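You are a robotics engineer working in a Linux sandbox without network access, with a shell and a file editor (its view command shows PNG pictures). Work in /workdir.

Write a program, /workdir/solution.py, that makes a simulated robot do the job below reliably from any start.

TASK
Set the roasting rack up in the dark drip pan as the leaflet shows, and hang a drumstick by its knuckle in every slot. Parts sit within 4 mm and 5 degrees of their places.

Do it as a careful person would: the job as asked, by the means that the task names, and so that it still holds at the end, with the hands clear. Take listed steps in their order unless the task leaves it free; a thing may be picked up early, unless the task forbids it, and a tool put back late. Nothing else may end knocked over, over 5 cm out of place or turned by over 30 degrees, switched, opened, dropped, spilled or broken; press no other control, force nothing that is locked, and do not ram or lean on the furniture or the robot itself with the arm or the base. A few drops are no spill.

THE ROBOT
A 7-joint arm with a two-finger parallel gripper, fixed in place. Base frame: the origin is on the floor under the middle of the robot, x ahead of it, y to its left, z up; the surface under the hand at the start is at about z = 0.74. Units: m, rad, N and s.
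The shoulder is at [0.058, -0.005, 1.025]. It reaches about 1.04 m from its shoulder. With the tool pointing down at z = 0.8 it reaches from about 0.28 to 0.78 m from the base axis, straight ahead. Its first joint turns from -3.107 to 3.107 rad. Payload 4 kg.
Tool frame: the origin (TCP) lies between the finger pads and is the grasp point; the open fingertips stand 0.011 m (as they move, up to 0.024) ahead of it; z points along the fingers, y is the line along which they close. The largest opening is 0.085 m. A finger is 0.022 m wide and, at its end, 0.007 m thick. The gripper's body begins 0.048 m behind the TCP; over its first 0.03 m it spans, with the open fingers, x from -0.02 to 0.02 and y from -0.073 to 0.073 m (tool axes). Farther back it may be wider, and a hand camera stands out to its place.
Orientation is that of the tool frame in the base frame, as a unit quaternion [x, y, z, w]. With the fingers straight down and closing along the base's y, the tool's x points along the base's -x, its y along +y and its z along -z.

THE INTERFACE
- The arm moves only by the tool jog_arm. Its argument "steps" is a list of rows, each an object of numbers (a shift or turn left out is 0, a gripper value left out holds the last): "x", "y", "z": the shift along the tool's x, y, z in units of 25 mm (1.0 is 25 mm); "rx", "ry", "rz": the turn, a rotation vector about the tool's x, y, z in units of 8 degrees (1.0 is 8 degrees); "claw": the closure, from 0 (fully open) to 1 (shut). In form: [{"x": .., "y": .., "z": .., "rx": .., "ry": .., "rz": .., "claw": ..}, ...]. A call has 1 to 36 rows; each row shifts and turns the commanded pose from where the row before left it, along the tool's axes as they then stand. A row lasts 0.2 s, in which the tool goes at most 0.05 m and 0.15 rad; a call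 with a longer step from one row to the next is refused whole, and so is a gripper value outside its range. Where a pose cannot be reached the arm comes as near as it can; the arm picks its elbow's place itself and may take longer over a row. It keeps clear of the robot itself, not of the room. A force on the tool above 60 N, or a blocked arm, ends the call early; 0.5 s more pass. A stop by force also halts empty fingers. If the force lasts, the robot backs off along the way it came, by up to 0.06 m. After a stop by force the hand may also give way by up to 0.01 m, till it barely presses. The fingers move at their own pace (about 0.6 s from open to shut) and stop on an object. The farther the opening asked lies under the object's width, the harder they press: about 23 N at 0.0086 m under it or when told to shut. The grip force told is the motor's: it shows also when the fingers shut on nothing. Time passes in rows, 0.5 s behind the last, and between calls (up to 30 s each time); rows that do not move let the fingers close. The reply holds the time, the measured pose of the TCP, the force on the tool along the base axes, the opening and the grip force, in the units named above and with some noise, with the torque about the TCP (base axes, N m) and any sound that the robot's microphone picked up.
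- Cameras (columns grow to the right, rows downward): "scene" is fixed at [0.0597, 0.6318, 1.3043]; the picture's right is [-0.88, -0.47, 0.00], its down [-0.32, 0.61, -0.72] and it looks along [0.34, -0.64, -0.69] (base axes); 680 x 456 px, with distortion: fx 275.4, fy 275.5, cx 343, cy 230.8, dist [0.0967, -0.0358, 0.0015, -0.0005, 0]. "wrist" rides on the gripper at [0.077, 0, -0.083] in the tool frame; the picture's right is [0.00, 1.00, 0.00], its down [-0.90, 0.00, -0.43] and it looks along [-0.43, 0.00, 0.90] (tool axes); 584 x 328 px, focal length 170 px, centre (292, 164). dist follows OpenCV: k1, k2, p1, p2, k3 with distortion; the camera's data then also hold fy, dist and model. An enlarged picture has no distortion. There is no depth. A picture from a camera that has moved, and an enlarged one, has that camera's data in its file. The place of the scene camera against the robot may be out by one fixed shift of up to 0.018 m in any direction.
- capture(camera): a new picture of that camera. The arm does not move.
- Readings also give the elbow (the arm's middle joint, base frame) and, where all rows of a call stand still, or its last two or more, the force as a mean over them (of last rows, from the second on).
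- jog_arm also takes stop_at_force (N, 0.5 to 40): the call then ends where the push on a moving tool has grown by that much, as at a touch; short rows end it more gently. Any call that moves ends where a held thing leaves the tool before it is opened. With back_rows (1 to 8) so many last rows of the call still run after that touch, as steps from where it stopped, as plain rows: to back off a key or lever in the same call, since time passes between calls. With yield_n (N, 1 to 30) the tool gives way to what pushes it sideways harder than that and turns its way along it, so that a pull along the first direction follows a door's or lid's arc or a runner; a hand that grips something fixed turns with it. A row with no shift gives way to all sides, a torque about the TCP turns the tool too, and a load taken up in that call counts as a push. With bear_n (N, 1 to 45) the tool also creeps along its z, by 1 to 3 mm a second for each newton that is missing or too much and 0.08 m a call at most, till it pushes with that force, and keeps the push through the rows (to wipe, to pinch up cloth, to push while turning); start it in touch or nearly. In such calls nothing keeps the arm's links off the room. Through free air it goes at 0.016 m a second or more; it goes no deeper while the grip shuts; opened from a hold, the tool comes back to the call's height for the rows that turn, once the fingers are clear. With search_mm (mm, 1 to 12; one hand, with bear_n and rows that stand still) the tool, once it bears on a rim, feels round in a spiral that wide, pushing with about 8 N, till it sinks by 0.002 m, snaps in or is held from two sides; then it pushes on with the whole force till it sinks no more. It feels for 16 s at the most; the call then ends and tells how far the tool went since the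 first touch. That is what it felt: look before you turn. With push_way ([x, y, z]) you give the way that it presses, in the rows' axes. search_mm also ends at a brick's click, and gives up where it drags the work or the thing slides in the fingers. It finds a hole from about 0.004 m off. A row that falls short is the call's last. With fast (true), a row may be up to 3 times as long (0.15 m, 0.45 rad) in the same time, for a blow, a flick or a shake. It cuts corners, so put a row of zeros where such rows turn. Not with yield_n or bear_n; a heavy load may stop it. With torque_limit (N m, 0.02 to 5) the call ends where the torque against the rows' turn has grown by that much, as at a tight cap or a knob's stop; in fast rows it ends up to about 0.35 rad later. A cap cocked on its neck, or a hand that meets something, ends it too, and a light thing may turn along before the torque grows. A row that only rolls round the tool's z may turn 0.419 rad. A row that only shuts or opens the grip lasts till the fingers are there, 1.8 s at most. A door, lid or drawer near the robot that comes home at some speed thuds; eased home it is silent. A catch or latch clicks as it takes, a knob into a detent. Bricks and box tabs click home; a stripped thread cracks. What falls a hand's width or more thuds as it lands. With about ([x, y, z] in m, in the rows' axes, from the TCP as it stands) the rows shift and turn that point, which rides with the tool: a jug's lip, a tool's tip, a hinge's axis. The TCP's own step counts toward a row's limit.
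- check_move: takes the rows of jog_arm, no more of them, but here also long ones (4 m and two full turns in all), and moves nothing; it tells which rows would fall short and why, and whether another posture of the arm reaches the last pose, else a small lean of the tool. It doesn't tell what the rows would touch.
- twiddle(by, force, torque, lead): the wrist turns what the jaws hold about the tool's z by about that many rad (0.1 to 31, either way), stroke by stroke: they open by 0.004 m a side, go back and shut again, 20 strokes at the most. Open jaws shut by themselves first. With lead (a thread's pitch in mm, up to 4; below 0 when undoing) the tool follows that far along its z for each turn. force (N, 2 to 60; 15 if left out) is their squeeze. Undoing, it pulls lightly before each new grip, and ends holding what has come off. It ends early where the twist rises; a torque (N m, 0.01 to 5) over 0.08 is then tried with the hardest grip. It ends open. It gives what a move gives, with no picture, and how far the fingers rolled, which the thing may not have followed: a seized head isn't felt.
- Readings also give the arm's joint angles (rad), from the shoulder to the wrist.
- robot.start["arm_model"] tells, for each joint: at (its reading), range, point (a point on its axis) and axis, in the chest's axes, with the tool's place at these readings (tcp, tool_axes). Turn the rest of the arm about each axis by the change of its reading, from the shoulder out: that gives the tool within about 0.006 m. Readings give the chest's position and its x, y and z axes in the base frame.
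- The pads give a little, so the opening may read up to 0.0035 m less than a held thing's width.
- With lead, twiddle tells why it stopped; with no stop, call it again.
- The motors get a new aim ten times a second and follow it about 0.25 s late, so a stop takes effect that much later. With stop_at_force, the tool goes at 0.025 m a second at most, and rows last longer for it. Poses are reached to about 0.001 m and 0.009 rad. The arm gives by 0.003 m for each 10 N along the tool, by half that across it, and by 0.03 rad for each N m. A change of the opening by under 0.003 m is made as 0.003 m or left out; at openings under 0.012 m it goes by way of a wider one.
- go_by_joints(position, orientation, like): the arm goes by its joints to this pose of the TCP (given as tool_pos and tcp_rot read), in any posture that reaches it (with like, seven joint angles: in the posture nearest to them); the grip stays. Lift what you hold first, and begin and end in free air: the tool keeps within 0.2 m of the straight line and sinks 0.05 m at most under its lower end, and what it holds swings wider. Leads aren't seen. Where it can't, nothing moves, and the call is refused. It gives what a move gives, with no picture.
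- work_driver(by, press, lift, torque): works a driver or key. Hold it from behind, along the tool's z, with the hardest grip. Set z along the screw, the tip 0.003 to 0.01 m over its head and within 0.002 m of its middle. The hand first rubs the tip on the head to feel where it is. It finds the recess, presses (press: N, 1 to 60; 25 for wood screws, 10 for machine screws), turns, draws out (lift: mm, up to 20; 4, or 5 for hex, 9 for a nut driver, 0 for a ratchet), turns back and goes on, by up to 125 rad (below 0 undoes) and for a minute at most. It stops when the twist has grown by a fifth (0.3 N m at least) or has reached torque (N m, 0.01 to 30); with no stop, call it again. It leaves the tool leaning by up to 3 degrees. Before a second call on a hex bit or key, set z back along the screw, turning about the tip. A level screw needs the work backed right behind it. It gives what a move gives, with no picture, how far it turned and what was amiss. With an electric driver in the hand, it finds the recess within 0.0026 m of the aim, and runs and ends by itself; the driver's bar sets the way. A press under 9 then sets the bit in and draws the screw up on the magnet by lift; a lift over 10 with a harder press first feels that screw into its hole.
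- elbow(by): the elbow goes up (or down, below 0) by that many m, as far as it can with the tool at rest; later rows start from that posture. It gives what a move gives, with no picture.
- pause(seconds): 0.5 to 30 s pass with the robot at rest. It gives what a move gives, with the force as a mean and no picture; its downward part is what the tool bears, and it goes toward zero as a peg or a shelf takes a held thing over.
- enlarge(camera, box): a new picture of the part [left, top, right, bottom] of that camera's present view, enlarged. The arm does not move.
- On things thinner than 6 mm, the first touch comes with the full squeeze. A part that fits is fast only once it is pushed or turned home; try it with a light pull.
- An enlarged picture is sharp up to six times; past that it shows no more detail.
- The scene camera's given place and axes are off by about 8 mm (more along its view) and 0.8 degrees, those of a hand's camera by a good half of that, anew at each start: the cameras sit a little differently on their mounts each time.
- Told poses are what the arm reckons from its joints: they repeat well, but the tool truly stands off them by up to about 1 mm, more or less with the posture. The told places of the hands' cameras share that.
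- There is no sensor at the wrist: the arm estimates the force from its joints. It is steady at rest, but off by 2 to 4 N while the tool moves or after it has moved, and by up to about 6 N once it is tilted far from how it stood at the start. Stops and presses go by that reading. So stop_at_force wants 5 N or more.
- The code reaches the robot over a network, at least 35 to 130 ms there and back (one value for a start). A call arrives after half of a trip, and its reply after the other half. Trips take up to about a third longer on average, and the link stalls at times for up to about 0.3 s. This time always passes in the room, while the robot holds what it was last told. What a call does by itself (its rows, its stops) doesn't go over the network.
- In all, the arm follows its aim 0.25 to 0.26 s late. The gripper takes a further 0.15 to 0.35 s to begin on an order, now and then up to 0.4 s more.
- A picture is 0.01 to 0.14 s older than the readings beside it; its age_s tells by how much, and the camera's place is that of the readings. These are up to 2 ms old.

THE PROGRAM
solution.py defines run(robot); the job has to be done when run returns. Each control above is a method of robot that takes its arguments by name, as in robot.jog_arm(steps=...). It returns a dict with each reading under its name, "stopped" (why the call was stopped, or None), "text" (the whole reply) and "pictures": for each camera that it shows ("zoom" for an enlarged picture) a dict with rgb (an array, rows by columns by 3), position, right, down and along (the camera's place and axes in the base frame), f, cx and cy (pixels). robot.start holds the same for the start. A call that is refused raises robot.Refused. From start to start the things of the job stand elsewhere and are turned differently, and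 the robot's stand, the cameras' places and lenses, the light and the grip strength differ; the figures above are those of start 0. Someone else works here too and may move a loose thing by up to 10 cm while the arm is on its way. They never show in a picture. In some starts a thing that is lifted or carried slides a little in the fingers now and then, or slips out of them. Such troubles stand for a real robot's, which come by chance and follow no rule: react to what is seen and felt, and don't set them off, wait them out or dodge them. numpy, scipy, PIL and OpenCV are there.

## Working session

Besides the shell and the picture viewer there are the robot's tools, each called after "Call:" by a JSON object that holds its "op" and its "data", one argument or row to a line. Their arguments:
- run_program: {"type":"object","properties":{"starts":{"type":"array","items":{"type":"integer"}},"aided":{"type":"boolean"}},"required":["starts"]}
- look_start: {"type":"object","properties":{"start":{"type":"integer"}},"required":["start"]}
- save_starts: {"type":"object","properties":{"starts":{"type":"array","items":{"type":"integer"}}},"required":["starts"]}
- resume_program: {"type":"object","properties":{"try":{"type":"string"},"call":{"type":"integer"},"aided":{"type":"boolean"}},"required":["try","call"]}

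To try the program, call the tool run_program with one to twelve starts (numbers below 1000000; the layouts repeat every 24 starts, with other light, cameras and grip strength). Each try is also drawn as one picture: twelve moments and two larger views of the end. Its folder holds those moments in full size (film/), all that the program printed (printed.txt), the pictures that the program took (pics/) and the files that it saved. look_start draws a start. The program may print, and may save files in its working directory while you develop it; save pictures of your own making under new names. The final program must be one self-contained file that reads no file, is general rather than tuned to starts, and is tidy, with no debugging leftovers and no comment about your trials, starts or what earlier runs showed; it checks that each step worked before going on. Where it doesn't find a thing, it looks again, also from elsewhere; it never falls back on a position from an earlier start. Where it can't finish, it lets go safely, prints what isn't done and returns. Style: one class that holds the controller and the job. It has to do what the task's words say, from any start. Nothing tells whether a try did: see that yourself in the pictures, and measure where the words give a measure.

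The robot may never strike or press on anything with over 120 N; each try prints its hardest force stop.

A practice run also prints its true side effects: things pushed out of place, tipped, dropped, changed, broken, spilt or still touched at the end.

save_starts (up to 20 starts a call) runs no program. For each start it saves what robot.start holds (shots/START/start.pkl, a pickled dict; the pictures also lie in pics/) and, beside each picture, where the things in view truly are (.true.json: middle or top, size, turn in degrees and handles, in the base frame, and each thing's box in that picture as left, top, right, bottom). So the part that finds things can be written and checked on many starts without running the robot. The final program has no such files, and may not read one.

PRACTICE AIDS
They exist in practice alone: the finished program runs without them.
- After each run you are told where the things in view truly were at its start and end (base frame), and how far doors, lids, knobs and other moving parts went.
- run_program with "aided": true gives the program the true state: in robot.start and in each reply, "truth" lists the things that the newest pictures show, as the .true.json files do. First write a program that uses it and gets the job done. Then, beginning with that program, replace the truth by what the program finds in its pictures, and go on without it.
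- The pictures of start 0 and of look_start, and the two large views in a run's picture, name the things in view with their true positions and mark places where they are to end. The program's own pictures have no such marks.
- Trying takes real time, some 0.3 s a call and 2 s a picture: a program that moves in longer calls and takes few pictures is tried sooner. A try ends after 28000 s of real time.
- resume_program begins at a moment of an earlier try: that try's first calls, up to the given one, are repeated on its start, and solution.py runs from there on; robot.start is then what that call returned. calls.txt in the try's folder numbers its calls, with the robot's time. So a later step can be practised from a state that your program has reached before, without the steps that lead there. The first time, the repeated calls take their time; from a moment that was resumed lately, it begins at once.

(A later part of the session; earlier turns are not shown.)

```bash
cd /workdir && cat dev/vis.py dev/arm.py
```

```text
# ---------------------------------------------------------------- seeing
MM_DEGREES = np.repeat([0.001, np.pi / 180], 3)
REACHES = (0.008, 0.005, 0.003, 0.002, 0.0015)
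WIDE_REACHES = (0.014, 0.01, 0.006, 0.003, 0.002)


def project(view, points):
    """Pixels and depths of points."""
    q = carry(inv(view.pose), points)
    depth = np.maximum(q[..., 2], 0.005)
    x, y = q[..., 0] / depth, q[..., 1] / depth
    if view.dist is not None:
        k1, k2, p1, p2 = view.dist[:4]
        r = np.minimum(x * x + y * y, 2.5)
        gain = 1 + k1 * r + k2 * r * r
        x, y = x * gain + 2 * p1 * x * y + p2 * (r + 2 * x * x), y * gain + 2 * p2 * x * y + p1 * (r + 2 * y * y)
    return np.stack([x, y], -1) * view.f + view.centre, depth


def sample(image, pixels):
    return cv2.remap(image, pixels.astype(np.float32), None, cv2.INTER_LINEAR)


def make_view(picture, mount=np.eye(4), cover=()):
    """A picture with its camera's pose and the mask of what the convex point sets of cover leave free."""
    told = shift(*picture["position"])
    told[:3, :3] = Rotation.from_matrix(np.column_stack([picture[k] for k in ("right", "down", "along")])).as_matrix()
    image = cv2.GaussianBlur(np.float32(picture["rgb"]), (0, 0), 0.8)
    view = SimpleNamespace(told=told, pose=told @ mount, image=image, f=picture["f"], dist=picture.get("dist"),
                           centre=np.array([picture["cx"], picture["cy"]]) - 0.5, free=np.zeros(image.shape[:2], np.float32))
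    view.free[2:-2, 2:-2] = 1
    hide(view, cover)
    return view


def hide(view, cover):
    for points in cover:
        hull = cv2.convexHull(np.int32(project(view, points)[0]))
        cv2.fillConvexPoly(view.free, hull, 0)
        cv2.polylines(view.free, [hull], True, 0, 3 + int(view.f / 60))


def edges(view, thing, T, reach):
    """For each visible point of a shape's outline at T: the best edge within reach (m) across the outline."""
    points, along = thing.outline(carry(inv(T), view.pose[:3, 3]))
    if not len(points):
        return None
    pixels, depth = project(view, carry(T, points))
    seen = (sample(view.free, pixels[None])[0] > 0.99) & (depth > 0.02)
    points, pixels, depth = points[seen], pixels[seen], depth[seen]
    if not len(points):
        return None
    along = unit(project(view, carry(T, points + 1e-4 * along[seen]))[0] - pixels)
    out = along[:, ::-1] * (-1, 1)
    reach = np.maximum(reach * view.f / depth, 1.5)[:, None]
    steps = np.arange(-int(reach.max()) - 3, int(reach.max()) + 4)
    lines = pixels[:, None] + steps[:, None] * out[:, None]
    colours = sum(sample(view.image, lines + k * along[:, None]) for k in (-2, -1, 0, 1, 2)) / 5
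    change = colours[:, :-2] - colours[:, 2:]
    strength = np.linalg.norm(change, axis=2) if thing.tint is None else np.maximum(change @ thing.tint, 0)
    before, middle, after = strength[:, :-2], strength[:, 1:-1], strength[:, 2:]
    steps = steps[2:-2]
    peaks = (middle >= before) & (middle > after) & (np.abs(steps) <= reach) & (sample(view.free, lines[:, 2:-2]) > 0.99)
    worth = peaks * middle * np.exp(-(steps / reach) ** 2)
    best = np.arange(len(points)), worth.argmax(1)
    offset = steps[best[1]] + (after - before)[best] / np.maximum(2 * (2 * middle - before - after)[best], 1e-6) * peaks[best]
    weight = np.clip(peaks[best] * middle[best] / (0.06 * (colours[:, 2:-2][best].mean(1) + 40)) - 0.4, 0, 1)
    return SimpleNamespace(view=view, points=points, out=out, goal=(pixels * out).sum(1) + offset, offset=offset,
                           weight=weight, per_metre=view.f / depth)


def fit(views, thing, T, spread, reaches=REACHES):
    """Moves T till the shape's outline lies on the pictures' edges. Gives the pose and the share of the outline that does.

    spread tells how far T may be out: three shifts (mm) and three turns (degrees) in its own axes.
    """
    spread = spread * MM_DEGREES
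    by = np.zeros(6)
    for reach in reaches:
        found = [e for e in (edges(view, thing, T @ twist(by * spread), reach) for view in views) if e]
        if sum(len(e.points) for e in found) < 8:
            return T, 0.0
        weight = np.concatenate([e.weight for e in found])
        scale = np.concatenate([np.maximum(reach * e.per_metre / 4, 0.6) for e in found])

        def misses(by):
            at = T @ twist(by * spread)
            return np.concatenate([(project(e.view, carry(at, e.points))[0] * e.out).sum(1) - e.goal for e in found]) / scale

        miss = misses(by)
        slope = np.column_stack([(misses(by + 0.01 * d) - miss) / 0.01 for d in np.eye(6)])
        step = np.zeros(6)
        for _ in range(4):
            weighed = slope.T * weight / (1 + (miss + slope @ step) ** 2) * min(1, 25 / len(miss))
            step = -np.linalg.solve(weighed @ slope + np.eye(6), weighed @ miss + by)
        by += step
    return T @ twist(by * spread), (weight * (np.abs(misses(by)) < 1.6)).mean()


def search(view, thing, T, region, half, yaws, count=4, cell=0.003):
    """Likely poses of a shape that lies like T, only elsewhere within half (x, y) of region and turned by one of yaws."""
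    points, along = thing.outline(carry(inv(T), T[:3, 3] + UP))
    points, along = carry(T, points) - T[:3, 3], along @ T[:3, :3].T
    radius = int(np.abs(points[:, :2]).max() * 1.15 / cell) + 3
    x, y = (cell * np.arange(-int(h / cell) - radius, int(h / cell) + radius + 1) for h in half)
    grid = carry(region, np.dstack([*np.meshgrid(x, y), np.zeros((len(y), len(x)))]))
    grid[..., 2] = T[2, 3] + points[:, 2].mean()
    pixels, depth = project(view, grid)
    blur = max(0.4 * cell * view.f / np.median(depth), 0.3)
    top = np.log(sample(cv2.GaussianBlur(view.image, (0, 0), blur), pixels) + 40)
    change = (cv2.Sobel(top, -1, 1, 0) + 1j * cv2.Sobel(top, -1, 0, 1)) / 4
    field = (change ** 2).sum(2)
    field = field / (np.abs(field) + 0.015) * (cv2.erode(sample(view.free, pixels), np.ones((3, 3))) > 0.99)
    field = cv2.GaussianBlur(np.float32(np.dstack([field.real, field.imag])), (0, 0), 0.7)
    scores = []
    for yaw in yaws:
        R = (inv(region) @ turn(UP, yaw))[:2, :3]
        spots, way = np.rint(points @ R.T / cell).astype(int) + radius, unit(along @ R.T) @ (1, 1j)
        stencil = np.zeros((2 * radius + 1,) * 2 + (2,), np.float32)
        np.add.at(stencil, (spots[:, 1], spots[:, 0]), -np.c_[(way ** 2).real, (way ** 2).imag] / len(spots))
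        scores.append(cv2.matchTemplate(field, stencil, cv2.TM_CCORR))
    best, which = np.max(scores, 0), np.argmax(scores, 0)
    poses = []
    for _ in range(count):
        row, column = np.unravel_index(best.argmax(), best.shape)
        place = np.r_[grid[row + radius, column + radius, :2], T[2, 3]]
        poses.append(shift(*place) @ turn(UP, yaws[which[row, column]]) @ moved(T, -T[:3, 3]))
        cv2.circle(best, (int(column), int(row)), int(0.025 / cell), -1, -1)
    return poses


def best_fit(views, thing, guesses, spread, reaches=REACHES):
    """The fit, of those from several guesses, that puts the most of the outline on edges."""
    def worth(found):
        visible = [edges(view, thing, found[0], reaches[-1]) for view in views]
        return found[1] * sum(len(e.points) for e in visible if e) ** 0.5

    return max((fit(views, thing, T, spread, reaches) for T in guesses), key=worth)


def fit_stick(view, guesses, spread, reaches):
    """The best fit of a drumstick, whichever of its sides is up."""
    stick = best_fit([view], STICKS[0], guesses, spread, reaches)[0]
    return max((fit([view], thing, stick, spread, reaches) for thing in STICKS), key=lambda found: found[1])


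def colour_at(view, points):
    """The middling colour at the points that the view shows, or black."""
    pixels = project(view, points)[0][None]
    seen = sample(view.free, pixels) > 0.99
    return np.median(sample(view.image, pixels)[seen], axis=0) if seen.any() else np.zeros(3)


def is_flesh(view, points):
    red, green, blue = colour_at(view, points)
    return red > 90 and red >= green and red > 1.04 * blue


def shows(view, points):
    pixels, depth = project(view, points)
    return ((sample(view.free, pixels[None])[0] > 0.99) & (depth > 0.02)).mean()


def find_socket(view, T):
    """The pixel of the middle of a socket's bright ring near T, or None."""
    x, y = np.meshgrid(*2 * [np.arange(-32, 33) * 0.0005])
    pixels = project(view, carry(T, np.dstack([x, y, 0 * x])))[0]
    radius = np.hypot(x, y)[12:-12, 12:-12]
    ring = np.float32((radius > 0.0045) & (radius < 0.008))
    match = cv2.matchTemplate(np.log(sample(view.image, pixels).mean(2) + 40), ring, cv2.TM_CCOEFF_NORMED)
    _, score, _, (column, row) = cv2.minMaxLoc(match)
    free = sample(view.free, pixels)[12:-12, 12:-12].min() > 0.99
    return pixels[row + 20, column + 20] if free and score > 0.4 else None


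def fit_pan(views, guess, loose=0.0):
    """The pan's pose by its sockets, the change of the camera's mount (if that is loose), and how many sockets agree."""
    marks = []
    for view in views:
        rim, score = fit([view], RIM, guess, (8, 8, 0, 0, 0, 2), WIDE_REACHES)
        pixels = [find_socket(view, rim @ shift(*socket)) if score > 0.4 else None for socket in SOCKETS]
        marks += [(view, socket, pixel) for socket, pixel in zip(SOCKETS, pixels) if pixel is not None]
    if len(marks) < 2:
        return guess, np.eye(4), 0
    spread = np.r_[np.array((5, 5, 5, 0.6, 0.6, 0.6)) * loose, 50, 50, loose, 0, 0, 10] * np.tile(MM_DEGREES, 2)

    def poses(by):
        return guess @ twist((by * spread)[6:]), twist((by * spread)[:6])

    def misses(by):
        """In units of half a millimetre."""
        pan, mount = poses(by)
        out = []
        for view, socket, pixel in marks:
            at, depth = project(view, carry(view.pose @ inv(view.pose @ mount) @ pan, socket))
            out += list((at - pixel) * depth / view.f / 0.0005)
        return np.r_[out, by]

    found = least_squares(misses, np.zeros(12), loss="soft_l1")
    return *poses(found.x), (np.linalg.norm(found.fun[:-12].reshape(-1, 2), axis=1) < 5).sum()


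# ---------------------------------------------------------------- the arm and the room it has
SWIVELS = np.radians(np.arange(-90, 91, 7.5))
MAST = np.array([-0.06, 0.18])


def make_arm(start):
    model = start["arm_model"]
    points = np.array(model["point"]) + start["chest position"]
    lengths = np.linalg.norm([points[3] - points[1], points[5] - points[3], np.subtract(model["tcp"], model["point"][5])], axis=1)
    return SimpleNamespace(shoulder=np.r_[points[0, :2], points[1, 2]], lengths=lengths, limits=np.array(model["range"]))


def tool_at(arm, q):
    T = shift(*arm.shoulder)
    for spin, bend, length in zip(np.degrees([q[0], -q[2], -q[4]]), np.degrees(q[1::2]), arm.lengths):
        T = T @ turn(UP, spin) @ turn(Y, bend) @ shift(0, 0, length)
    return T @ turn(UP, 180 - np.degrees(q[6]))


def postures(arm, T):
    """Joint angles that reach T, one set for each swivel of the elbow, and their margins (rad) to the limits and the mast."""
    upper, fore, hand = arm.lengths
    wrist = T[:3, 3] - hand * T[:3, 2] - arm.shoulder
    spare = upper + fore - np.linalg.norm(wrist)
    n, d = unit(wrist), upper + fore - max(spare, 1e-4)
    a = (upper ** 2 - fore ** 2 + d * d) / (2 * d)
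    top = unit(UP - n * n[2])
    aside = np.outer(np.cos(SWIVELS), top) + np.outer(np.sin(SWIVELS), np.cross(n, top))
    elbow = a * n + np.sqrt(max(upper ** 2 - a * a, 0)) * aside
    first = unit(elbow)
    ahead = np.sign(first[:, :2] @ n[:2] + 1e-9)
    q1, q2 = np.arctan2(ahead * first[:, 1], ahead * first[:, 0]), ahead * np.arccos(first[:, 2])
    R = Rotation.from_euler("ZY", np.c_[q1, q2])
    second = R.inv().apply(unit(n * d - elbow))
    q3, q4 = -np.arctan2(second[:, 1], second[:, 0]), np.arccos(np.clip(second[:, 2], -1, 1))
    M = (R * Rotation.from_euler("ZY", np.c_[-q3, q4])).inv().as_matrix() @ T[:3, :3] * (-1, -1, 1)
    q5, q6, q7 = -np.arctan2(M[:, 1, 2], M[:, 0, 2]), np.arccos(np.clip(M[:, 2, 2], -1, 1)), -np.arctan2(M[:, 2, 1], -M[:, 2, 0])
    q = np.c_[q1, q2, q3, q4, q5, q6, q7]
    margin = np.minimum(q - arm.limits[:, 0], arm.limits[:, 1] - q).min(1)
    mast = np.linalg.norm(arm.shoulder[:2] + np.linspace(0, elbow[:, :2], 12) - MAST, axis=2).min(0)
    return q, np.minimum(np.min([margin, q6, 4 * (mast - 0.085)], axis=0), 12 * (spare - 0.004))


def posture(arm, poses):
    """The joint angles at the first pose whose swivel suits all the poses best, and its least margin."""
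    sets, margins = zip(*(postures(arm, T) for T in poses))
    margin = np.min(margins, 0)
    for a, b in zip(sets, sets[1:]):
        margin = np.where(np.abs(a - b).max(1) > np.pi, -1, margin)
    best = np.argmax(np.minimum(margin, 0.35) - 0.12 * SWIVELS ** 2)
    return sets[0][best], margin[best]


def nearest_posture(arm, T, like):
    """The joint angles at T that are most like some others, or None."""
    options, margins = postures(arm, T)
    best = np.argmin(((options - like) ** 2).sum(1) - 10 * np.minimum(margins, 0.15))
    return options[best] if margins[best] > 0.03 else None


def hand_parts(width):
    """Convex pieces of the hand in tool axes, fingers first: each an outline in y and z, and its span in x."""
    h, tip = width / 2, finger_tip(width)
    knee = (0.067 + 0.16 * h, -0.078 - 0.55 * max(h - 0.017, 0))
    finger = [([(h, tip), (h + 0.007, tip), (h + 0.007, tip - 0.04), (h, tip - 0.04)], 0.011),
              ([(h, tip - 0.006), (h + 0.0135, tip - 0.006), (h + 0.0135, tip - 0.04), (h, tip - 0.04)], 0.009),
              ([(h, tip - 0.04), (h + 0.0135, tip - 0.04), (h + 0.031, tip - 0.048), (h + 0.002, tip - 0.052)], 0.015),
              ([(h + 0.02, tip - 0.048), (h + 0.031, tip - 0.048), knee, (0.04, -0.09)], 0.015),
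              ([(h + 0.002, tip - 0.044), (h + 0.014, tip - 0.044), (0.019, -0.085), (0.007, -0.085)], 0.0195)]
    body = [(-20, 20, 43, -100, -70), (-20, 20, 20, -70, -50), (-39, 39, 18, -250, -100), (-18, 18, 39, -250, -100),
            (-30, 30, 30, -250, -100), (-47, 47, 47, -360, -250), (-57, -30, 15, -125, -87), (65, 102, 15, -121, -87),
            (39, 85, 47, -178, -140)]
    return ([(np.array(outline) * (side, 1), (-x, x)) for outline, x in finger for side in (1, -1)]
            + [(np.array([(y, z1), (-y, z1), (-y, z0), (y, z0)]), (x0, x1)) for x0, x1, y, z0, z1 in np.array(body) / 1000])


def finger_tip(width):
    """How far the fingertips stand ahead of the TCP at an opening."""
    return np.sqrt(0.05715 ** 2 - (width / 2 - 0.0049) ** 2) - 0.033


def hand_points(width):
    points = []
    for outline, (x0, x1) in hand_parts(width):
        step = 0.005 if outline[:, 1].max() > -0.06 else 0.014
        ring = np.vstack([np.linspace(a, b, int(np.linalg.norm(b - a) / step) + 2)[:-1]
                          for a, b in zip(outline, np.roll(outline, -1, 0))])
        points += [np.c_[np.full(len(ring), x), ring] for x in np.linspace(x0, x1, int((x1 - x0) / step) + 2)]
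    return np.vstack(points)


def clearance(room, points):
    """The least distance, up to 0.04 m, from points to a room of boxes (pose, low, high) and drumsticks (pose)."""
    least = 0.04
    for T, low, high in room.boxes:
        q = np.abs(carry(inv(T), points) - np.add(low, high) / 2) - np.subtract(high, low) / 2
        q = q[(q[:, 0] < least) & (q[:, 1] < least) & (q[:, 2] < least)]
        least = (np.linalg.norm(np.maximum(q, 0), axis=1) + np.minimum(q.max(1), 0)).min(initial=least)
    for T in room.sticks:
        x, y, z = carry(inv(T), points).T
        out = np.hypot(x, y) - np.interp(BONE - z, DRUM[:, 0], DRUM[:, 1])
        end = np.maximum(z - BONE, BONE - z - DRUM[-1, 0])
        least = np.where(end > 0, np.hypot(np.maximum(out, 0), end), out).min(initial=least)
    return least


def freedom(arm, room, points, route):
    """The least share of a good clearance that the tool's points keep along a route of postures. Near its ends less will do."""
    way = [tool_at(arm, q) for a, b in zip(route, route[1:]) for q in np.linspace(a, b, int(np.abs(b - a).max() / 0.07) + 3)]
    free = np.array([clearance(room, carry(T, points)) for T in way])
    free += max(0.004 - min(free[0], free[-1]), 0)
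    run = np.r_[0, np.cumsum([gap(A, B)[0] for A, B in zip(way, way[1:])])]
    return (free / np.minimum(0.025, np.minimum(free[0] + 0.1 * run, free[-1] + 0.1 * (run[-1] - run)))).min()


def swept(points, poses):
    return np.vstack([carry(T, points) for T in poses])
```

```bash
cd /workdir && sed -n 1,350p dev/job.py
```

```text
# ---------------------------------------------------------------- the job
FRAME_GRASP = shift(0.001, 0, 0.111) @ turn(Y, -32) @ pose((0, 0, 0), -UP, -X)
PLATE_GRASP = shift(0, 0, 0.028) @ turn(X, 14) @ pose((0, 0, 0), -UP, Y)
BELLY = SimpleNamespace(at=shift(), grasp=pose((0, 0.011, 0), -Y, UP), opening=0.058, shut=0.0365, widths=(0.0385, 0.048))
SHANK = SimpleNamespace(at=shift(0, 0, 0.053), grasp=pose((0, 0.017, 0), -Y, UP), opening=0.036, shut=0.0115, widths=(0.0125, 0.024))
PLATE_SEAT = shift(0, 0, 0.129)
KNUCKLE_X, KNUCKLE_Z = 0.036, 0.0065
WIDE_OPEN = 0.0855


class RackBuilder:
    """Moves the arm, looks and does the job. A step that doesn't work raises RuntimeError and is tried anew."""

    def __init__(self, robot):
        self.robot, self.arm = robot, make_arm(robot.start)
        self.held = self.way_out = None
        self.read(robot.start)
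        self.lens = make_view(robot.start["pictures"]["wrist"])
        self.camera, self.mount = inv(self.tool) @ self.lens.told, np.eye(4)
        self.board = self.pan = self.stand = self.plate = None
        self.spare_frames, self.frames, self.lying, self.hung = [], {}, [], {}
        self.built, self.patience = False, 30

    def build(self):
        parts = [("finding the pan", self.survey), ("the far frame", self.set_frame, 1), ("the near frame", self.set_frame, -1),
                 ("the plate", self.set_plate)]
        for name, *step in parts:
            if not self.attempt(name, *step):
                print(f"Not done: {name} and all that follows it.")
                return
        self.built = True
        done = {"setting the left knuckles right": self.fill(-1), "setting the right knuckles right": self.fill(1),
                "centring the plate": self.attempt("the plate", self.centre_plate),
                "the last look": self.attempt("the last look", self.inspect)}
        left = [name for name in done if not done[name]] + [f"{8 - len(self.hung)} of the drumsticks"] * (len(self.hung) < 8)
        print(f"Not done: {', '.join(left)}." if left else "Done: the rack stands and eight drumsticks hang in it.")

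    def attempt(self, name, step, *args, tries=5):
        """Tells whether a step worked within some tries. All steps share one stock of patience."""
        for _ in range(min(tries, self.patience)):
            try:
                step(*args)
                return True
            except (RuntimeError, self.robot.Refused) as trouble:
                print(f"Trouble with {name}: {trouble}")
                self.patience -= 1
                self.recover()
        return False

    def recover(self):
        """Brings the hand into free air, puts down what it holds, and looks what the rack has come to."""
        for _ in range(3):
            try:
                self.back_out()
                if self.held:
                    self.put_down()
                if self.built:
                    self.inspect()
                return
            except (RuntimeError, self.robot.Refused) as trouble:
                print(f"Trouble with letting go: {trouble}")

    # ------------------------------------------------------------ moving

    def read(self, reply):
        self.tool = shift(*reply["tool_pos"])
        self.tool[:3, :3] = Rotation.from_quat(reply["tcp_rot"]).as_matrix()
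        self.joints, self.width = np.array(reply["joint angles"]), reply["gripper_width"]
        stopped = reply.get("stopped")
        if self.held and (self.width < self.held.least_width or "left the tool" in (stopped or "")):
            self.held = None
            raise RuntimeError("it slipped out of the fingers")
        return stopped

    def jog(self, *way, step=0.03, **limits):
        """Goes straight through these poses. Tells why it stopped short, if it did."""
        rows = []
        for A, B in zip((self.tool, *way), way):
            distance, angle = gap(A, B)
            count = int(max(distance / step, angle / 6.5)) + 1
            poses = [between(A, B, k / count) for k in range(count + 1)]
            rows += [untwist(inv(P) @ Q) / np.repeat([0.025, np.radians(8)], 3) for P, Q in zip(poses, poses[1:])]
        for first in range(0, len(rows), 36):
            steps = [dict(zip(("x", "y", "z", "rx", "ry", "rz"), row.tolist())) for row in rows[first:first + 36]]
            stopped = self.read(self.robot.jog_arm(steps=steps, **limits))
            if stopped:
                return stopped
        return None

    def go(self, *way, **options):
        stopped = self.jog(*way, **options)
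        distance, angle = gap(self.tool, way[-1])
        if distance > 0.006 or angle > 3:
            raise RuntimeError(stopped or "the arm fell short")

    def back_out(self):
        way_out, self.way_out = self.way_out, None
        if way_out is not None:
            self.jog(way_out, step=0.015)

    def grip(self, width):
        self.read(self.robot.jog_arm(steps=[{"claw": float(np.clip(1 - width / WIDE_OPEN, 0, 1))}]))

    def take(self, thing, body, opening, widths):
        """Shuts the fingers to an opening on the thing at this pose, whose body is a set of points."""
        self.grip(opening)
        if not widths[0] < self.width < widths[1]:
            self.grip(widths[1] + 0.012)
            raise RuntimeError("the fingers didn't close on it")
        self.held = SimpleNamespace(grasp=inv(thing) @ self.tool, body=body, least_width=widths[0], home=thing)

    def release(self, opening):
        self.held = None
        self.grip(opening)

    def put_down(self):
        """Sets the held thing down: a drumstick at a free place, a part where it came from."""
        down = self.free_place() if self.held.body is SKIN else self.held.home @ self.held.grasp
        self.travel(moved(down, 0.06 * UP), down)
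        self.way_out = self.tool
        self.go(moved(down, 0.03 * UP))
        self.jog(down, step=0.01, stop_at_force=6)
        self.release(self.width + 0.014)
        self.back_out()

    def ground(self):
        """The level things that a drumstick may lie on."""
        if self.board is None:
            return [(shift(0, 0, BOARD), (0.15, -1, -0.1), (1.5, 1, 0))]
        boxes = [(self.board, *box) for box in TOP_BOXES] + [(self.pan, *box) for box in PAN_BOXES]
        return boxes + [(self.stand, *STAND_BOX)] * (self.stand is not None)

    def hanging(self):
        return [self.plate @ knuckle @ inv(KNUCKLE_AT) for knuckle in self.hung.values()]

    def room(self, without=None):
        """What stands in the hand's way, as far as it is known."""
        boxes = self.ground()
        if self.board is not None:
            boxes.append((self.board @ LEAFLET[0], *LEAFLET[1:]))
        for frame in self.spare_frames + [self.pan @ seat for seat in self.frames.values()]:
            boxes += [(frame, *box) for box in FRAME_BOXES]
        if self.plate is not None and self.plate is not without:
            boxes += [(self.plate, *box) for box in PLATE_BOXES]
        return SimpleNamespace(boxes=boxes, sticks=[T for T in self.lying if T is not without] + self.hanging())

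    def travel(self, goal, *then):
        """Goes to a pose by the lowest way that is free, and in a posture that also suits the poses that follow it."""
        room, points = self.room(), hand_points(self.width)[::3]
        if self.held:
            points = np.vstack([points, carry(inv(self.held.grasp), self.held.body)])
        last, margin = posture(self.arm, [goal, *then])
        routes = []
        for level, legs in itertools.product((0.0, 0.9, 0.94, 0.98, 1.03, 1.09, 1.15), (1, 3)):
            start, end = self.raised(self.tool, level), self.raised(goal, level)
            stops = [(start, 0)] * (start is not self.tool) + [(between(start, end, k / legs), k / legs) for k in range(1, legs)]
            stops += [(end, 1)] * (end is not goal)
            route = [nearest_posture(self.arm, T, self.joints + part * (last - self.joints)) for T, part in stops] + [last]
            if margin > 0.03 and all(q is not None for q in route):
                routes.append((freedom(self.arm, room, points, [self.joints, *route]), route))
                if routes[-1][0] > 0.7:
                    break
        worth, route = max(routes, key=lambda route: route[0], default=(0, None))
        if worth < 0.3:
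            raise RuntimeError("there is no free way")
        for joints in route:
            self.swing(joints)
        if gap(self.tool, goal)[0] > 0.006:
            self.go(goal)

    def raised(self, T, level):
        """T lifted to a level, and drawn in as far as the arm needs to reach it there."""
        if T[2, 3] >= level:
            return T
        inward = unit((self.arm.shoulder - T[:3, 3]) * (1, 1, 0))
        poses = [moved(T, (level - T[2, 3]) * UP + d * inward) for d in np.arange(0, 0.15, 0.015)]
        return next((P for P in poses if posture(self.arm, [P])[1] > 0.12), poses[0])

    def swing(self, joints, halvings=3):
        """Goes evenly by the joints, in pieces so short that the robot has no cause to choose another way."""
        half = (self.joints + joints) / 2
        middle, goal = tool_at(self.arm, half), tool_at(self.arm, joints)
        if gap(middle, between(self.tool, goal, 0.5))[0] < 0.1 and middle[2, 3] > min(self.tool[2, 3], goal[2, 3]) - 0.03 or not halvings:
            try:
                stopped = self.read(self.robot.go_by_joints(position=goal[:3, 3].tolist(), like=joints.tolist(),
                                                            orientation=Rotation.from_matrix(goal[:3, :3]).as_quat().tolist()))
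            except self.robot.Refused:
                if not halvings:
                    self.go(goal)
                    return
            else:
                if stopped:
                    raise RuntimeError(stopped)
                return
        self.swing(half, halvings - 1)
        self.swing(joints, halvings - 1)

    # ------------------------------------------------------------ looking

    def look(self, points=None):
        """A view by the hand's camera, enlarged to these points if some are given."""
        self.lens.pose, box = self.tool @ self.camera @ self.mount, np.zeros((2, 2))
        if points is not None:
            pixels = project(self.lens, points)[0]
            box = np.clip([pixels.min(0) - 12, pixels.max(0) + 12], 0, self.lens.free.shape[::-1])
        if (box[1] - box[0]).min() > 20:
            reply, name = self.robot.enlarge(camera="wrist", box=box.ravel().tolist()), "zoom"
        else:
            reply, name = self.robot.capture(camera="wrist"), "wrist"
        hand = [carry(self.tool, [(x, *point) for x in span for point in outline]) for outline, span in hand_parts(self.width)[:12]]
        return make_view(reply["pictures"][name], self.mount, hand)

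    def face(self, target, distance, yaw=0, lean=0):
        """Brings the camera over a target, turned and leaning about as asked. Tells whether there is such a place."""
        for more_yaw, more_lean in itertools.product((0, 15, -15, 30, -30), (0, 10, -10, 20, -20)):
            eye = target @ turn(UP, yaw + more_yaw) @ turn(X, lean + more_lean) @ shift(0, 0, distance) @ turn(X, 165)
            tool = eye @ inv(self.camera)
            if posture(self.arm, [tool])[1] > 0.12 and clearance(self.room(), carry(tool, hand_points(self.width))) > 0.03:
                self.travel(tool)
                return True
        return False

    def views(self, target, distance, points=None, yaw=0):
        """Views of a target, each from another place."""
        for more_yaw, lean, farther in ((0, 0, 0), (45, 15, 0.03), (-45, 15, 0.03), (0, -15, 0.08)):
            if self.face(target, distance + farther, yaw + more_yaw, lean):
                yield self.look(points)

    def search_pan(self, view, region, half):
        """The pan, with its y away from the robot, or None."""
        outward = np.degrees(np.arctan2(region[1, 3], region[0, 3]))
        guesses = search(view, RIM, shift(0, 0, BOARD), region, half, np.arange(outward - 180, outward, 3), count=3)
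        pan, score = best_fit([view], RIM, guesses, (8, 8, 0, 0, 0, 2), WIDE_REACHES)
        return pan if score > 0.5 and colour_at(view, carry(pan, SOCKETS * (0.8, 0.6, 0))).max() < 130 else None

    def survey(self):
        """Finds the pan, and by it how the hand's camera sits on its mount."""
        ahead = shift(0.5, 0.15, BOARD)
        scene = make_view(self.robot.capture(camera="scene")["pictures"]["scene"])
        rough = self.search_pan(scene, ahead, (0.3, 0.4))
        for view in self.views(ahead @ turn(UP, -70) if rough is None else rough, 0.42):
            pan = self.search_pan(view, ahead, (0.3, 0.4))
            if pan is not None and fit_pan([view], pan)[2] >= 3:
                break
        else:
            raise RuntimeError("the pan isn't in sight")
        self.board = self.pan = pan
        views, sides = [], []
        for x, distance, yaw in ((0.2, 0.36, 0), (0, 0.24, 80), (0, 0.42, 0), (0, 0.24, -80), (-0.24, 0.36, 0)):
            self.face(pan @ shift(x), distance, yaw)
            views.append(self.look(carry(pan, corners(*PAN_BOX))))
            if x:
                sides.append(self.look())
        mount = self.mount
        for _ in range(2):
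            pan, change, count = fit_pan(views, pan, loose=1.0)
            mount = mount @ change
            for view in views + sides:
                view.pose = view.told @ mount
        if count < 14:
            raise RuntimeError("the views of the pan disagree")
        self.board, self.pan, self.mount = pan, pan, mount
        for view in sides:
            self.spot_sticks(view)

    def spot_pan(self, view):
        """Follows the pan, which may have moved. Tells whether the view shows it."""
        pan, score = fit([view], RIM, self.pan, (8, 8, 0, 0, 0, 2), WIDE_REACHES)
        if score < 0.65:
            pan = self.search_pan(view, self.pan, (0.15, 0.15))
        if pan is not None:
            self.pan = fit_pan([view], pan if pan[:3, 1] @ self.pan[:3, 1] > 0 else pan @ turn(UP, 180))[0]
        return pan is not None

    def find_rack(self):
        """Looks where the pan is, and whether the frames that were set in it stand there."""
        standing = {}
        for view in self.views(self.pan, 0.33, carry(self.pan, corners((-0.07, -0.14, 0), (0.07, 0.14, 0.13))), yaw=80):
            if self.spot_pan(view):
                fits = {end: self.fit_frame(view, self.pan @ shift(0, end * 0.122, 0.004)) for end in self.frames}
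                standing.update({end: inv(self.pan) @ frame for end, (frame, score) in fits.items() if score > 0.55})
                self.frames.update(standing)
                if len(standing) == len(self.frames):
                    return
        self.frames = standing
        raise RuntimeError("the pan or a frame in it isn't in sight")

    @staticmethod
    def fit_frame(view, feet):
        return best_fit([view], FRAME, [feet @ turn(X, lean) for lean in (-2, 0, 2)], (0.7, 0.7, 0, 1.5, 0, 0.3), REACHES[2:])

    def spot_stand(self, view):
        """Follows the stand and the frames in it. Tells whether the view shows it."""
        stand, score = (None, 0) if self.stand is None else fit([view], STAND, self.stand, (5, 5, 0, 0, 0, 3))
        if score < 0.6:
            guesses = search(view, STAND, self.board @ shift(0, 0, 0.03), self.board, (0.5, 0.2), np.arange(-45, 45, 3), count=2)
            stand, score = best_fit([view], STAND, guesses, (5, 5, 0, 0, 0, 3))
        if score >= 0.6:
            fits = [self.fit_frame(view, stand @ shift(0, y, -0.025)) for y in (0.04, -0.04)]
            self.stand, self.spare_frames = stand, [frame for frame, score in fits if score > 0.55]
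        return score >= 0.6

    def spot_plate(self, view):
        """Finds the plate where it lies. Tells whether the view shows it."""
        spread = (5, 5, 4, 4, 3, 3)
        plate, score = (None, 0) if self.plate is None else fit([view], PLATE, self.plate, spread, WIDE_REACHES)
        if score < 0.65:
            guesses = search(view, PLATE, self.board @ shift(0, 0, 0.003), self.board, (0.6, 0.25), np.arange(0, 180, 3), 3, 0.004)
            tilted = [T @ turn(X, a) @ turn(Y, b) for T in guesses for a, b in ((0, 0), (6, 0), (-6, 0), (0, 9), (0, -9))]
            plate, score = best_fit([view], PLATE, tilted, spread, WIDE_REACHES)
        if score >= 0.65:
            self.plate = plate
        return score >= 0.65

    def spot_sticks(self, view):
        """Brings the list of lying drumsticks up to date where the view shows them."""
        def in_view(stick, share):
            return shows(view, carry(stick, SKIN)) > share and gap(stick, view.pose)[0] < 0.48

        found, axis, ground = [], np.outer(np.linspace(-0.03, 0.05, 9), UP), self.ground()
        hide(view, [carry(self.board @ LEAFLET[0], corners(*LEAFLET[1:]))] + [carry(T, SKIN) for T in self.hanging()])
        if self.built:
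            hide(view, [carry(self.plate, corners(*box)) for box in PLATE_BOXES])
        for stick in self.lying + search(view, STICKS[0], self.board @ LYING, self.board, (0.5, 0.22), np.arange(0, 360, 6), 14, 0.004):
            if is_flesh(view, carry(stick, axis)):
                guesses = [settled(stick, ground) @ turn(Y, yaw) for yaw in (0, 12, -12, 180)]
                stick = best_fit([view], BRIGHT_STICK, guesses, (12, 0, 8, 0, 12, 0), (0.02, 0.015, 0.01, 0.007))[0]
                stick, score = fit_stick(view, [settled(stick, ground), guesses[0]], (4, 0.5, 4, 1, 5, 0), (0.008, 0.005, 0.004))
                if score > 0.7 and in_view(stick, 0.65) and is_flesh(view, carry(stick, axis)):
                    found.append((score, stick))
        unseen = [T for T in self.lying if not in_view(T, 0.9) or all(is_flesh(view, carry(T, part)) for part in np.split(axis, 3))]
        self.lying = []
        for stick in [stick for _, stick in sorted(found, key=lambda item: -item[0])] + unseen:
            if clearance(SimpleNamespace(boxes=[], sticks=self.lying), carry(stick, axis)) > 0.002:
                self.lying.append(stick)

    def follow_plate(self, view):
        """Follows the plate on its frames, and with it the whole rack. Tells whether the view shows it."""
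        hide(view, [carry(self.plate @ knuckle, corners((-0.012, -0.012, -0.004), (0.012, 0.012, 0.004))) for knuckle in self.hung.values()])
        spread, reaches = (3, 3, 1, 0, 0, 1), (0.008, 0.005, 0.003, 0.003)
        plate, score = fit([view], PLATE, self.plate, spread, reaches)
        if score < 0.52:
            guesses = search(view, PLATE, self.plate, self.plate, (0.12, 0.12), np.arange(-45, 46, 3), 2, 0.004)
            plate, score = best_fit([view], PLATE, guesses, spread, reaches)
            if score < 0.65:
                return False
        plate[2, 3] = self.plate[2, 3]
        if gap(plate, self.plate)[0] > 0.005:
            self.pan = plate @ inv(self.plate) @ self.pan
```

```bash
cd /workdir && sed -n 351,700p dev/job.py
```

```text
        self.plate = plate
        return True

    # ------------------------------------------------------------ the rack

    def set_frame(self, end):
        self.grip(0.04)
        if end not in self.frames:
            self.pick_frame()
            self.seat_frame(end)
        self.find_rack()

    def pick_frame(self):
        if not any(self.spot_stand(view) and self.spare_frames for view in self.views(self.board @ shift(0.22), 0.36)):
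            raise RuntimeError("no frame shows in the stand")
        grasp = self.spare_frames[0] @ FRAME_GRASP
        self.travel(grasp @ shift(0, 0, -0.07), grasp, moved(grasp, 0.05 * UP))
        expected, points = self.spare_frames[0], carry(self.stand, corners((-0.06, -0.06, -0.03), (0.06, 0.06, 0.11)))
        if not (self.spot_stand(self.look(points)) and self.spare_frames) or gap(self.spare_frames[0], expected)[0] > 0.012:
            raise RuntimeError("the frame isn't where it was")
        frame = self.stand @ shift(0, np.copysign(0.04, (inv(self.stand) @ expected)[1, 3]), -0.025)
        grasp, self.way_out = frame @ FRAME_GRASP, self.tool
        self.go(grasp @ shift(0, 0, -0.05))
        self.go(grasp, stop_at_force=12)
        self.take(frame, np.vstack([corners(*box) for box in FRAME_BOXES]), 0, (0.004, 0.01))
        self.spare_frames.pop(0)
        self.way_out = moved(self.tool, 0.045 * UP)
        self.back_out()

    def seat_frame(self, end):
        for x in (0, 0, 0.003, -0.003, 0):
            self.measure_frame(end)
            seat = self.pan @ shift(x, end * 0.122, 0.004)
            down = seat @ self.held.grasp
            self.go(moved(down, 0.05 * UP), moved(down, 0.036 * UP))
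            self.way_out = moved(down, 0.05 * UP)
            self.jog(moved(down, 0.03 * UP), moved(down, -0.005 * UP), step=0.005, stop_at_force=10)
            if self.tool[2, 3] < down[2, 3] + 0.008:
                self.release(0.03)
                self.frames[end], self.way_out = inv(self.pan) @ seat, self.tool @ shift(0, 0, -0.07)
                self.back_out()
                return
            self.back_out()
        raise RuntimeError("the legs don't go into the sockets")

    def measure_frame(self, end):
        """Looks how the frame sits in the fingers, where its foot mirrors the board against the dark pan."""
        for _ in range(3):
            pan = self.pan
            over = pan @ shift(-0.043, end * 0.085, 0.06) @ FRAME_GRASP
            self.travel(over, pan @ shift(0, end * 0.122) @ FRAME_GRASP)
            frame = self.tool @ inv(FRAME_GRASP)
            view = self.look(carry(frame, corners((-0.06, -0.01, -0.01), (-0.045, 0.01, 0.125))))
            view.free[2:-2, 2:-2] = 1
            slid = [frame @ shift(0, 0, 0.11 - drop) @ turn(Y, pitch) @ shift(0, 0, -0.11)
                    for drop in np.arange(0, 0.013, 0.002) for pitch in (0, -1.5, 1.5, -3, 3, -5, 5, -7, 7, -9, 9)]
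            frame, score = best_fit([view], FRAME_END, slid, (2, 0.5, 1, 0.2, 1, 0), (0.003, 0.002, 0.001, 0.0007))
            if score > 0.5:
                self.held.grasp = inv(frame) @ self.tool
            hide(view, [carry(frame, self.held.body)])
            seen, score = fit([view], RIM, pan, (3, 3, 0, 0, 0, 0.5))
            if score > 0.5 and gap(seen, pan)[0] < 0.003:
                return
            self.find_rack()
        raise RuntimeError("the pan doesn't stay in place")

    def set_plate(self):
        if len(self.frames) < 2:
            raise RuntimeError("a frame is missing")
        self.grip(0.04)
        self.pick_plate()
        self.seat_plate()
        self.centre_plate()

    def pick_plate(self):
        if not any(self.spot_plate(view) for view in self.views(self.board @ shift(-0.33), 0.38)):
            raise RuntimeError("the plate isn't in sight")
        for _ in range(3):
            expected = self.plate
            grasps = [expected @ turn(UP, yaw) @ PLATE_GRASP for yaw in (0, 180)]
            grasp = max(grasps, key=lambda T: min(posture(self.arm, [moved(T, 0.13 * UP), T])[1], 0.3) + 0.1 * T[:3, 0] @ self.pan[:3, 1])
            self.plate = expected = grasp @ inv(PLATE_GRASP)
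            self.travel(moved(grasp, 0.13 * UP), grasp)
            if not self.spot_plate(self.look()):
                raise RuntimeError("the plate isn't where it was")
            distance, angle = gap(self.plate, expected)
            if distance < 0.015 and angle < 8:
                break
        else:
            raise RuntimeError("the plate doesn't stay in place")
        grasp, self.way_out = self.plate @ PLATE_GRASP, moved(self.plate @ PLATE_GRASP, 0.07 * UP)
        self.go(moved(grasp, 0.04 * UP))
        self.go(grasp, stop_at_force=10)
        self.take(self.plate, PLATE.outline(UP)[0], 0, (0.009, 0.015))
        self.plate = None
        self.back_out()

    def seat_plate(self):
        pins = np.mean([carry(frame, (0, 0, 0.133))[1] for frame in self.frames.values()])
        for x, y in ((0, 0), (0, 0), (0, 0.003), (0, -0.003), (0.002, 0), (-0.002, 0)):
            seats = [self.pan @ shift(x, y + pins) @ PLATE_SEAT @ turn(UP, yaw) for yaw in (0, 180)]
            seat = max(seats, key=lambda T: min(posture(self.arm, [T @ PLATE_GRASP])[1], 0.3) + 0.1 * T[:3, 1] @ self.pan[:3, 1])
            self.measure_plate()
            self.travel(moved(seat @ self.held.grasp, 0.05 * UP), seat @ self.held.grasp)
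            self.measure_plate()
            down = seat @ self.held.grasp
            self.go(moved(down, 0.02 * UP))
            self.way_out = moved(down, 0.05 * UP)
            touched = self.jog(moved(down, 0.015 * UP), moved(down, -0.008 * UP), step=0.005, stop_at_force=10)
            self.measure_plate()
            plate = inv(seat) @ self.tool @ inv(self.held.grasp)
            if touched and carry(plate, corners(*PLATE_BOXES[0]))[:, 2].max() < 0.006:
                self.plate = seat
                self.release(0.03)
                self.back_out()
                return
            self.back_out()
        raise RuntimeError("the plate doesn't go onto the pins")

    def measure_plate(self):
        """Looks how the plate sits in the fingers."""
        plate = self.tool @ inv(self.held.grasp)
        slid = [plate @ shift(0, 0, 0.012 - drop) @ turn(X, pitch) @ shift(0, 0, -0.012) for drop in (0, 0.005) for pitch in (0, -4, 4, -9, 9)]
        plate, score = best_fit([self.look()], PLATE, slid, (1, 3, 3, 3, 1, 1))
        if score < 0.5:
            raise RuntimeError("the plate doesn't show in the fingers")
        self.held.grasp = inv(plate) @ self.tool

    def check_plate(self):
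        """Looks at the plate from both sides, and gives its shift and turn from its place on the pan."""
        views = []
        for yaw in (-70, 70):
            self.face(self.pan @ shift(0, 0, 0.06), 0.32, yaw, 30)
            hidden = [carry(self.plate, corners(*PLATE_BOXES[0]))] + [carry(T, SKIN) for T in self.room().sticks]
            views.append(self.look(carry(self.pan, corners((-0.085, -0.1425, 0), (0.085, 0.1425, 0.13)))))
        plate, score = fit(views, PLATE, self.plate, (3, 3, 3, 2, 2, 2), REACHES[:4])
        for view in views:
            hide(view, hidden)
        self.pan = fit_pan(views, self.pan)[0]
        off = untwist(inv(self.pan @ PLATE_SEAT) @ (plate if plate[:3, 1] @ self.pan[:3, 1] > 0 else plate @ turn(UP, 180)))
        if score < 0.5 or abs(off[2]) > 0.004 or np.degrees(np.abs(off[3:]).max()) > 2:
            raise RuntimeError("the plate doesn't sit on the frames")
        self.plate = self.pan @ PLATE_SEAT @ twist(off * (1, 1, 0, 0, 0, 1))
        return off

    def centre_plate(self):
        """Shifts the plate to the middle of the play that it has on the frames."""
        for leeway in (0.0012, 0.0016, 0.002, 0.003):
            off = self.check_plate()
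            if abs(off[1]) < leeway:
                return
            handle = self.plate @ shift(0, 0, 0.008) @ turn(UP, 90)
            self.nudge(handle, moved(handle, -off[1] * self.plate[:3, 1]), 0.022, 0.008)
        raise RuntimeError("the plate doesn't stay in the middle")

    def nudge(self, tips, goal, opening, pinch):
        """Pinches from above, across the y of a pose, what stands there between the fingertips, and brings it to a goal."""
        grasps = [shift(0, 0, finger_tip(pinch)) @ pose((0, 0, 0), -UP, way * X) for way in (1, -1)]
        grasp = max(grasps, key=lambda T: posture(self.arm, [moved(tips @ T, 0.04 * UP), tips @ T, goal @ T])[1])
        self.grip(opening)
        self.travel(moved(tips @ grasp, 0.04 * UP), tips @ grasp, goal @ grasp)
        self.way_out = self.tool
        self.go(moved(tips @ grasp, 0.02 * UP))
        self.go(tips @ grasp, step=0.01, stop_at_force=6)
        self.grip(pinch)
        self.jog(goal @ grasp, step=0.003)
        self.grip(opening)
        self.way_out = moved(self.tool, 0.04 * UP)
        self.back_out()

    # ------------------------------------------------------------ the drumsticks

    def fill(self, side):
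        """Hangs a drumstick in each slot of a side. Tells whether those that hang are set right."""
        for _ in range(3):
            for y in SLOTS:
                self.attempt("a drumstick", self.hang, side, y)
            right = [self.attempt("a knuckle", self.set_knuckle, side, y, tries=2) for y in SLOTS if (side, y) in self.hung]
            if all((side, y) in self.hung for y in SLOTS):
                break
        return all(right)

    def hang(self, side, y):
        if (side, y) in self.hung:
            return
        self.pick_stick(side)
        outward = side * self.plate[:3, 0]
        down = self.plan_hang(side, y)
        self.travel(moved(down, 0.06 * outward + 0.015 * UP), down)
        view = self.look()
        self.measure_stick(view)
        hide(view, [carry(self.tool @ inv(self.held.grasp), SKIN)])
        expected = self.plate
        if not self.follow_plate(view) or gap(self.plate, expected)[0] > 0.015:
            raise RuntimeError("the plate isn't where it was")
        down, grasp = self.plan_hang(side, y), self.held.grasp
        self.go(moved(down, 0.04 * outward + 0.005 * UP))
        self.way_out = moved(down, 0.06 * outward + 0.005 * UP)
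        self.go(moved(down, 0.005 * UP), step=0.01, stop_at_force=7)
        self.measure_stick(self.look())
        slid = (self.tool @ inv(self.held.grasp) @ KNUCKLE_AT - self.tool @ inv(grasp) @ KNUCKLE_AT)[:3, 3]
        if np.linalg.norm(slid) > 0.008:
            raise RuntimeError("it slid in the fingers")
        self.go(moved(down, (0.001 - slid[2]) * UP))
        self.release(0.051)
        self.way_out = self.tool @ shift(0, 0, -0.06)
        self.hung[side, y] = inv(self.plate) @ down @ inv(grasp) @ KNUCKLE_AT
        self.back_out()
        self.set_knuckle(side, y)

    def pick_stick(self, side):
        """Takes a drumstick and lifts it. One that can't be taken as the hanging needs is only brought into the open."""
        plan = None
        for _ in range(4):
            views = (view for x in (0.22, -0.22, 0.4, -0.4, 0) for view in self.views(self.board @ shift(side * x), 0.34))
            while len(self.lying) + len(self.hung) < 8 and (view := next(views, None)):
                self.spot_sticks(view)
            expected = self.plan_pick(side, plan)
            self.grip(expected.hold.opening)
            self.travel(expected.over, expected.down)
            self.spot_sticks(self.look())
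            plan = self.plan_pick(side, expected) if self.lying else None
            if plan and plan.hold is expected.hold and gap(plan.down, expected.down)[0] < 0.015 and gap(plan.down, expected.down)[1] < 15:
                break
        else:
            raise RuntimeError("the drumsticks don't stay in place")
        self.lying, self.way_out = [T for T in self.lying if T is not plan.stick], plan.over
        self.go(between(plan.over, plan.down, 0.5))
        self.go(plan.down, step=0.02, stop_at_force=10)
        self.take(plan.stick, SKIN, plan.hold.shut, plan.hold.widths)
        self.back_out()
        if not plan.handy:
            across = carry(inv(self.pan) @ self.tool @ inv(self.held.grasp), SKIN)[:, 0]
            way = np.sign(carry(inv(self.pan), self.tool[:3, 3])[0])
            self.go(moved(self.tool, way * max(0.11 - (way * across).min(), 0) * self.pan[:3, 0]), step=0.015)
            raise RuntimeError("it lay badly and has to be laid down anew")
        self.measure_stick(self.look())

    def plan_pick(self, side, earlier=None):
        """Which drumstick to take next, and how: if there is room, by its belly with the camera over its knuckle."""
        def rank(choice):
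            (x, y, _), handy = carry(inv(self.pan), choice[0][:3, 3]), choice[1]
            return earlier is None or gap(choice[0], earlier.stick)[0] > 0.03, abs(x) > 0.12, not handy, x * side < 0, -y

        ways = {True: list(itertools.product([BELLY], (0, 10, -10), [0], (8, 4, 0) if side > 0 else (4, 0))),
                False: list(itertools.product((BELLY, SHANK), (0, 20, -20, 40, -40), (0, 180), (0, -15, 15, -30, 30, -45, 40)))}
        for stick, handy in sorted(itertools.product(self.lying, ways), key=rank):
            room = self.room(without=stick)
            for hold, roll, flip, pitch in ways[handy]:
                down = stick @ hold.at @ turn(UP, roll) @ turn(Y, flip) @ turn(X, pitch) @ hold.grasp
                over, hand = moved(down, 0.08 * (UP if handy else -down[:3, 2])), hand_points(hold.opening)
                way = [between(over, down, part) for part in (0, 0.35, 0.7, 1)]
                if (clearance(room, swept(hand, way)) > 0.001 and clearance(room, swept(hand[hand[:, 2] < -0.03], way)) > 0.008
                        and posture(self.arm, [over, down])[1] > 0.1):
                    return SimpleNamespace(stick=stick, handy=handy, hold=hold, over=over, down=down)
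        self.lying = []
        raise RuntimeError("no drumstick is in reach")

    def measure_stick(self, view):
        """Looks how the drumstick sits in the fingers."""
        stick = self.tool @ inv(self.held.grasp)
        slid = [stick @ shift(0, -abs(pitch) / 6000) @ turn(X, pitch) for pitch in range(-56, 57, 8)]
        stick, score = fit_stick(view, slid, (1, 1.5, 2, 6, 1.5, 2), (0.006, 0.004, 0.003, 0.002, 0.002))
        if score < 0.5:
            raise RuntimeError("the drumstick doesn't show in the fingers")
        self.held.grasp = inv(stick) @ self.tool

    def plan_hang(self, side, y):
        """The tool's pose that sets the held knuckle on a slot, as upright as leaves room for the fingers to open."""
        room, open_room, hand = self.room(), self.room(without=self.plate), hand_points(0.051)
        outward, plans = side * self.plate[:3, 0], []
        for tilt, roll, lean in itertools.product((10, 13, 16, 19, 22, 26), range(-20, 51, 10), (0, -3, 3)):
            slot = self.plate @ shift(side * (KNUCKLE_X + 0.002 - tilt / 4000), y, KNUCKLE_Z) @ turn(X, lean) @ turn(UP, -90 * side)
            stick = slot @ turn(X, tilt) @ turn(UP, -side * roll) @ inv(KNUCKLE_AT)
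            down = stick @ self.held.grasp
            margin = posture(self.arm, [moved(down, 0.06 * outward + 0.015 * UP), down])[1]
            if margin > 0.08:
                points = swept(hand, [down, moved(down, 0.03 * outward)])
                free = min(clearance(SimpleNamespace(boxes=room.boxes, sticks=self.lying), points), clearance(room, points) + 0.002,
                           clearance(open_room, swept(SKIN, [stick, moved(stick, 0.015 * outward)])))
                if free > 0.0015:
                    ease = 1000 * min(free, 0.004) + 20 * min(margin, 0.22) - 0.3 * tilt - 0.02 * abs(roll) - 0.15 * abs(lean)
                    plans.append((ease + 0.5 * (gap(down, self.tool)[1] < 2), down))
        if not plans:
            raise RuntimeError("it can't be hung as it is held")
        return max(plans, key=lambda plan: plan[0])[1]

    def free_place(self):
        """The tool's pose that lays the held drumstick on the board, clear of the rest and best with its knuckle to the pan."""
        room, hand, plans = self.room(), hand_points(self.width + 0.014), []
        others = SimpleNamespace(boxes=room.boxes[len(TOP_BOXES):], sticks=room.sticks)
        for side, x, y, yaw in itertools.product((-1, 1), (0.215, 0.3), np.arange(-0.11, 0.111, 0.01), (0, 60, -60, 180)):
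            stick = self.board @ shift(side * x, y) @ turn(UP, yaw - 90 * side) @ LYING
            free = min(clearance(others, carry(stick, SKIN)), 0.02)
            plans.append((free - 0.02 * gap(stick, self.held.home)[0] - 0.004 * bool(yaw), stick @ self.held.grasp))
        for _, down in sorted(plans, key=lambda plan: -plan[0]):
            way = [moved(down, 0.06 * UP), down]
            if posture(self.arm, way)[1] > 0.08 and clearance(others, swept(hand, way)) > 0.001:
                return down
        return self.held.home @ self.held.grasp

    def find_knuckle(self, side, y):
        """Looks closely at a slot, and notes the pose of its knuckle in the plate's axes. Tells whether there is one."""
        slot = self.plate @ shift(side * KNUCKLE_X, y, KNUCKLE_Z)
        view = self.look(carry(slot, corners((-0.025, -0.02, 0), (0.025, 0.02, 0.008))))
        guesses = [slot @ shift(side * x) @ turn(UP, yaw) for x in np.arange(-0.008, 0.017, 0.004) for yaw in (0, 45, 90, 135)]
        knuckle, score = best_fit([view], KNUCKLE, guesses, (2, 2, 0, 0, 0, 20), (0.004, 0.003, 0.002, 0.002))
        if score > 0.55:
            self.hung[side, y] = inv(self.plate) @ knuckle
        return score > 0.55

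    def inspect(self):
        """Looks from above which slots have a knuckle. One that was there counts as gone once two views miss it."""
        unseen, looks = set(itertools.product((-1, 1), SLOTS)), 0
        for view in self.views(self.plate, 0.26, yaw=80):
            if self.follow_plate(view):
                unseen, looks = {slot for slot in unseen if not self.find_knuckle(*slot)}, looks + 1
                if looks == 2 or unseen.isdisjoint(self.hung):
                    break
        if not looks:
            raise RuntimeError("the plate isn't in sight")
        self.hung = {slot: knuckle for slot, knuckle in self.hung.items() if slot not in unseen}

    def set_knuckle(self, side, y):
        """Shifts and turns a knuckle by its flat sides till it lies along its slot, where the leaflet has it."""
        place = shift(side * KNUCKLE_X, y, 0.002)
        for leeway in (1, 1, 1, 1.5, 2):
            if not any(self.follow_plate(view) and self.find_knuckle(side, y) for view in self.views(self.plate @ place, 0.2)):
                raise RuntimeError("no knuckle shows on the slot")
            knuckle = self.hung[side, y]
            yaw = (np.degrees(np.arctan2(knuckle[1, 0], knuckle[0, 0])) + 90 + 45 * side) % 180 - 90 - 45 * side
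            if abs(knuckle[0, 3] - place[0, 3]) < 0.0014 * leeway and abs(yaw) < 1.2 + 1.3 * leeway:
                return
            tips = shift(knuckle[0, 3], y, 0.002) @ turn(UP, yaw)
            fingers = carry(tips, corners((-0.011, -0.027, 0.006), (0.011, 0.027, 0.02)))
            if abs(y) > 0.05 or (side * fingers[:, 0]).min() > 0.007:
                self.nudge(self.plate @ tips, self.plate @ place, 0.028, 0.017)
            else:
                self.nudge(self.plate @ shift(*tips[:3, 3]), self.plate @ place @ shift(side * 0.003), 0.037, 0.023)
        raise RuntimeError("it doesn't stay in its place")


def run(robot):
    RackBuilder(robot).build()
```

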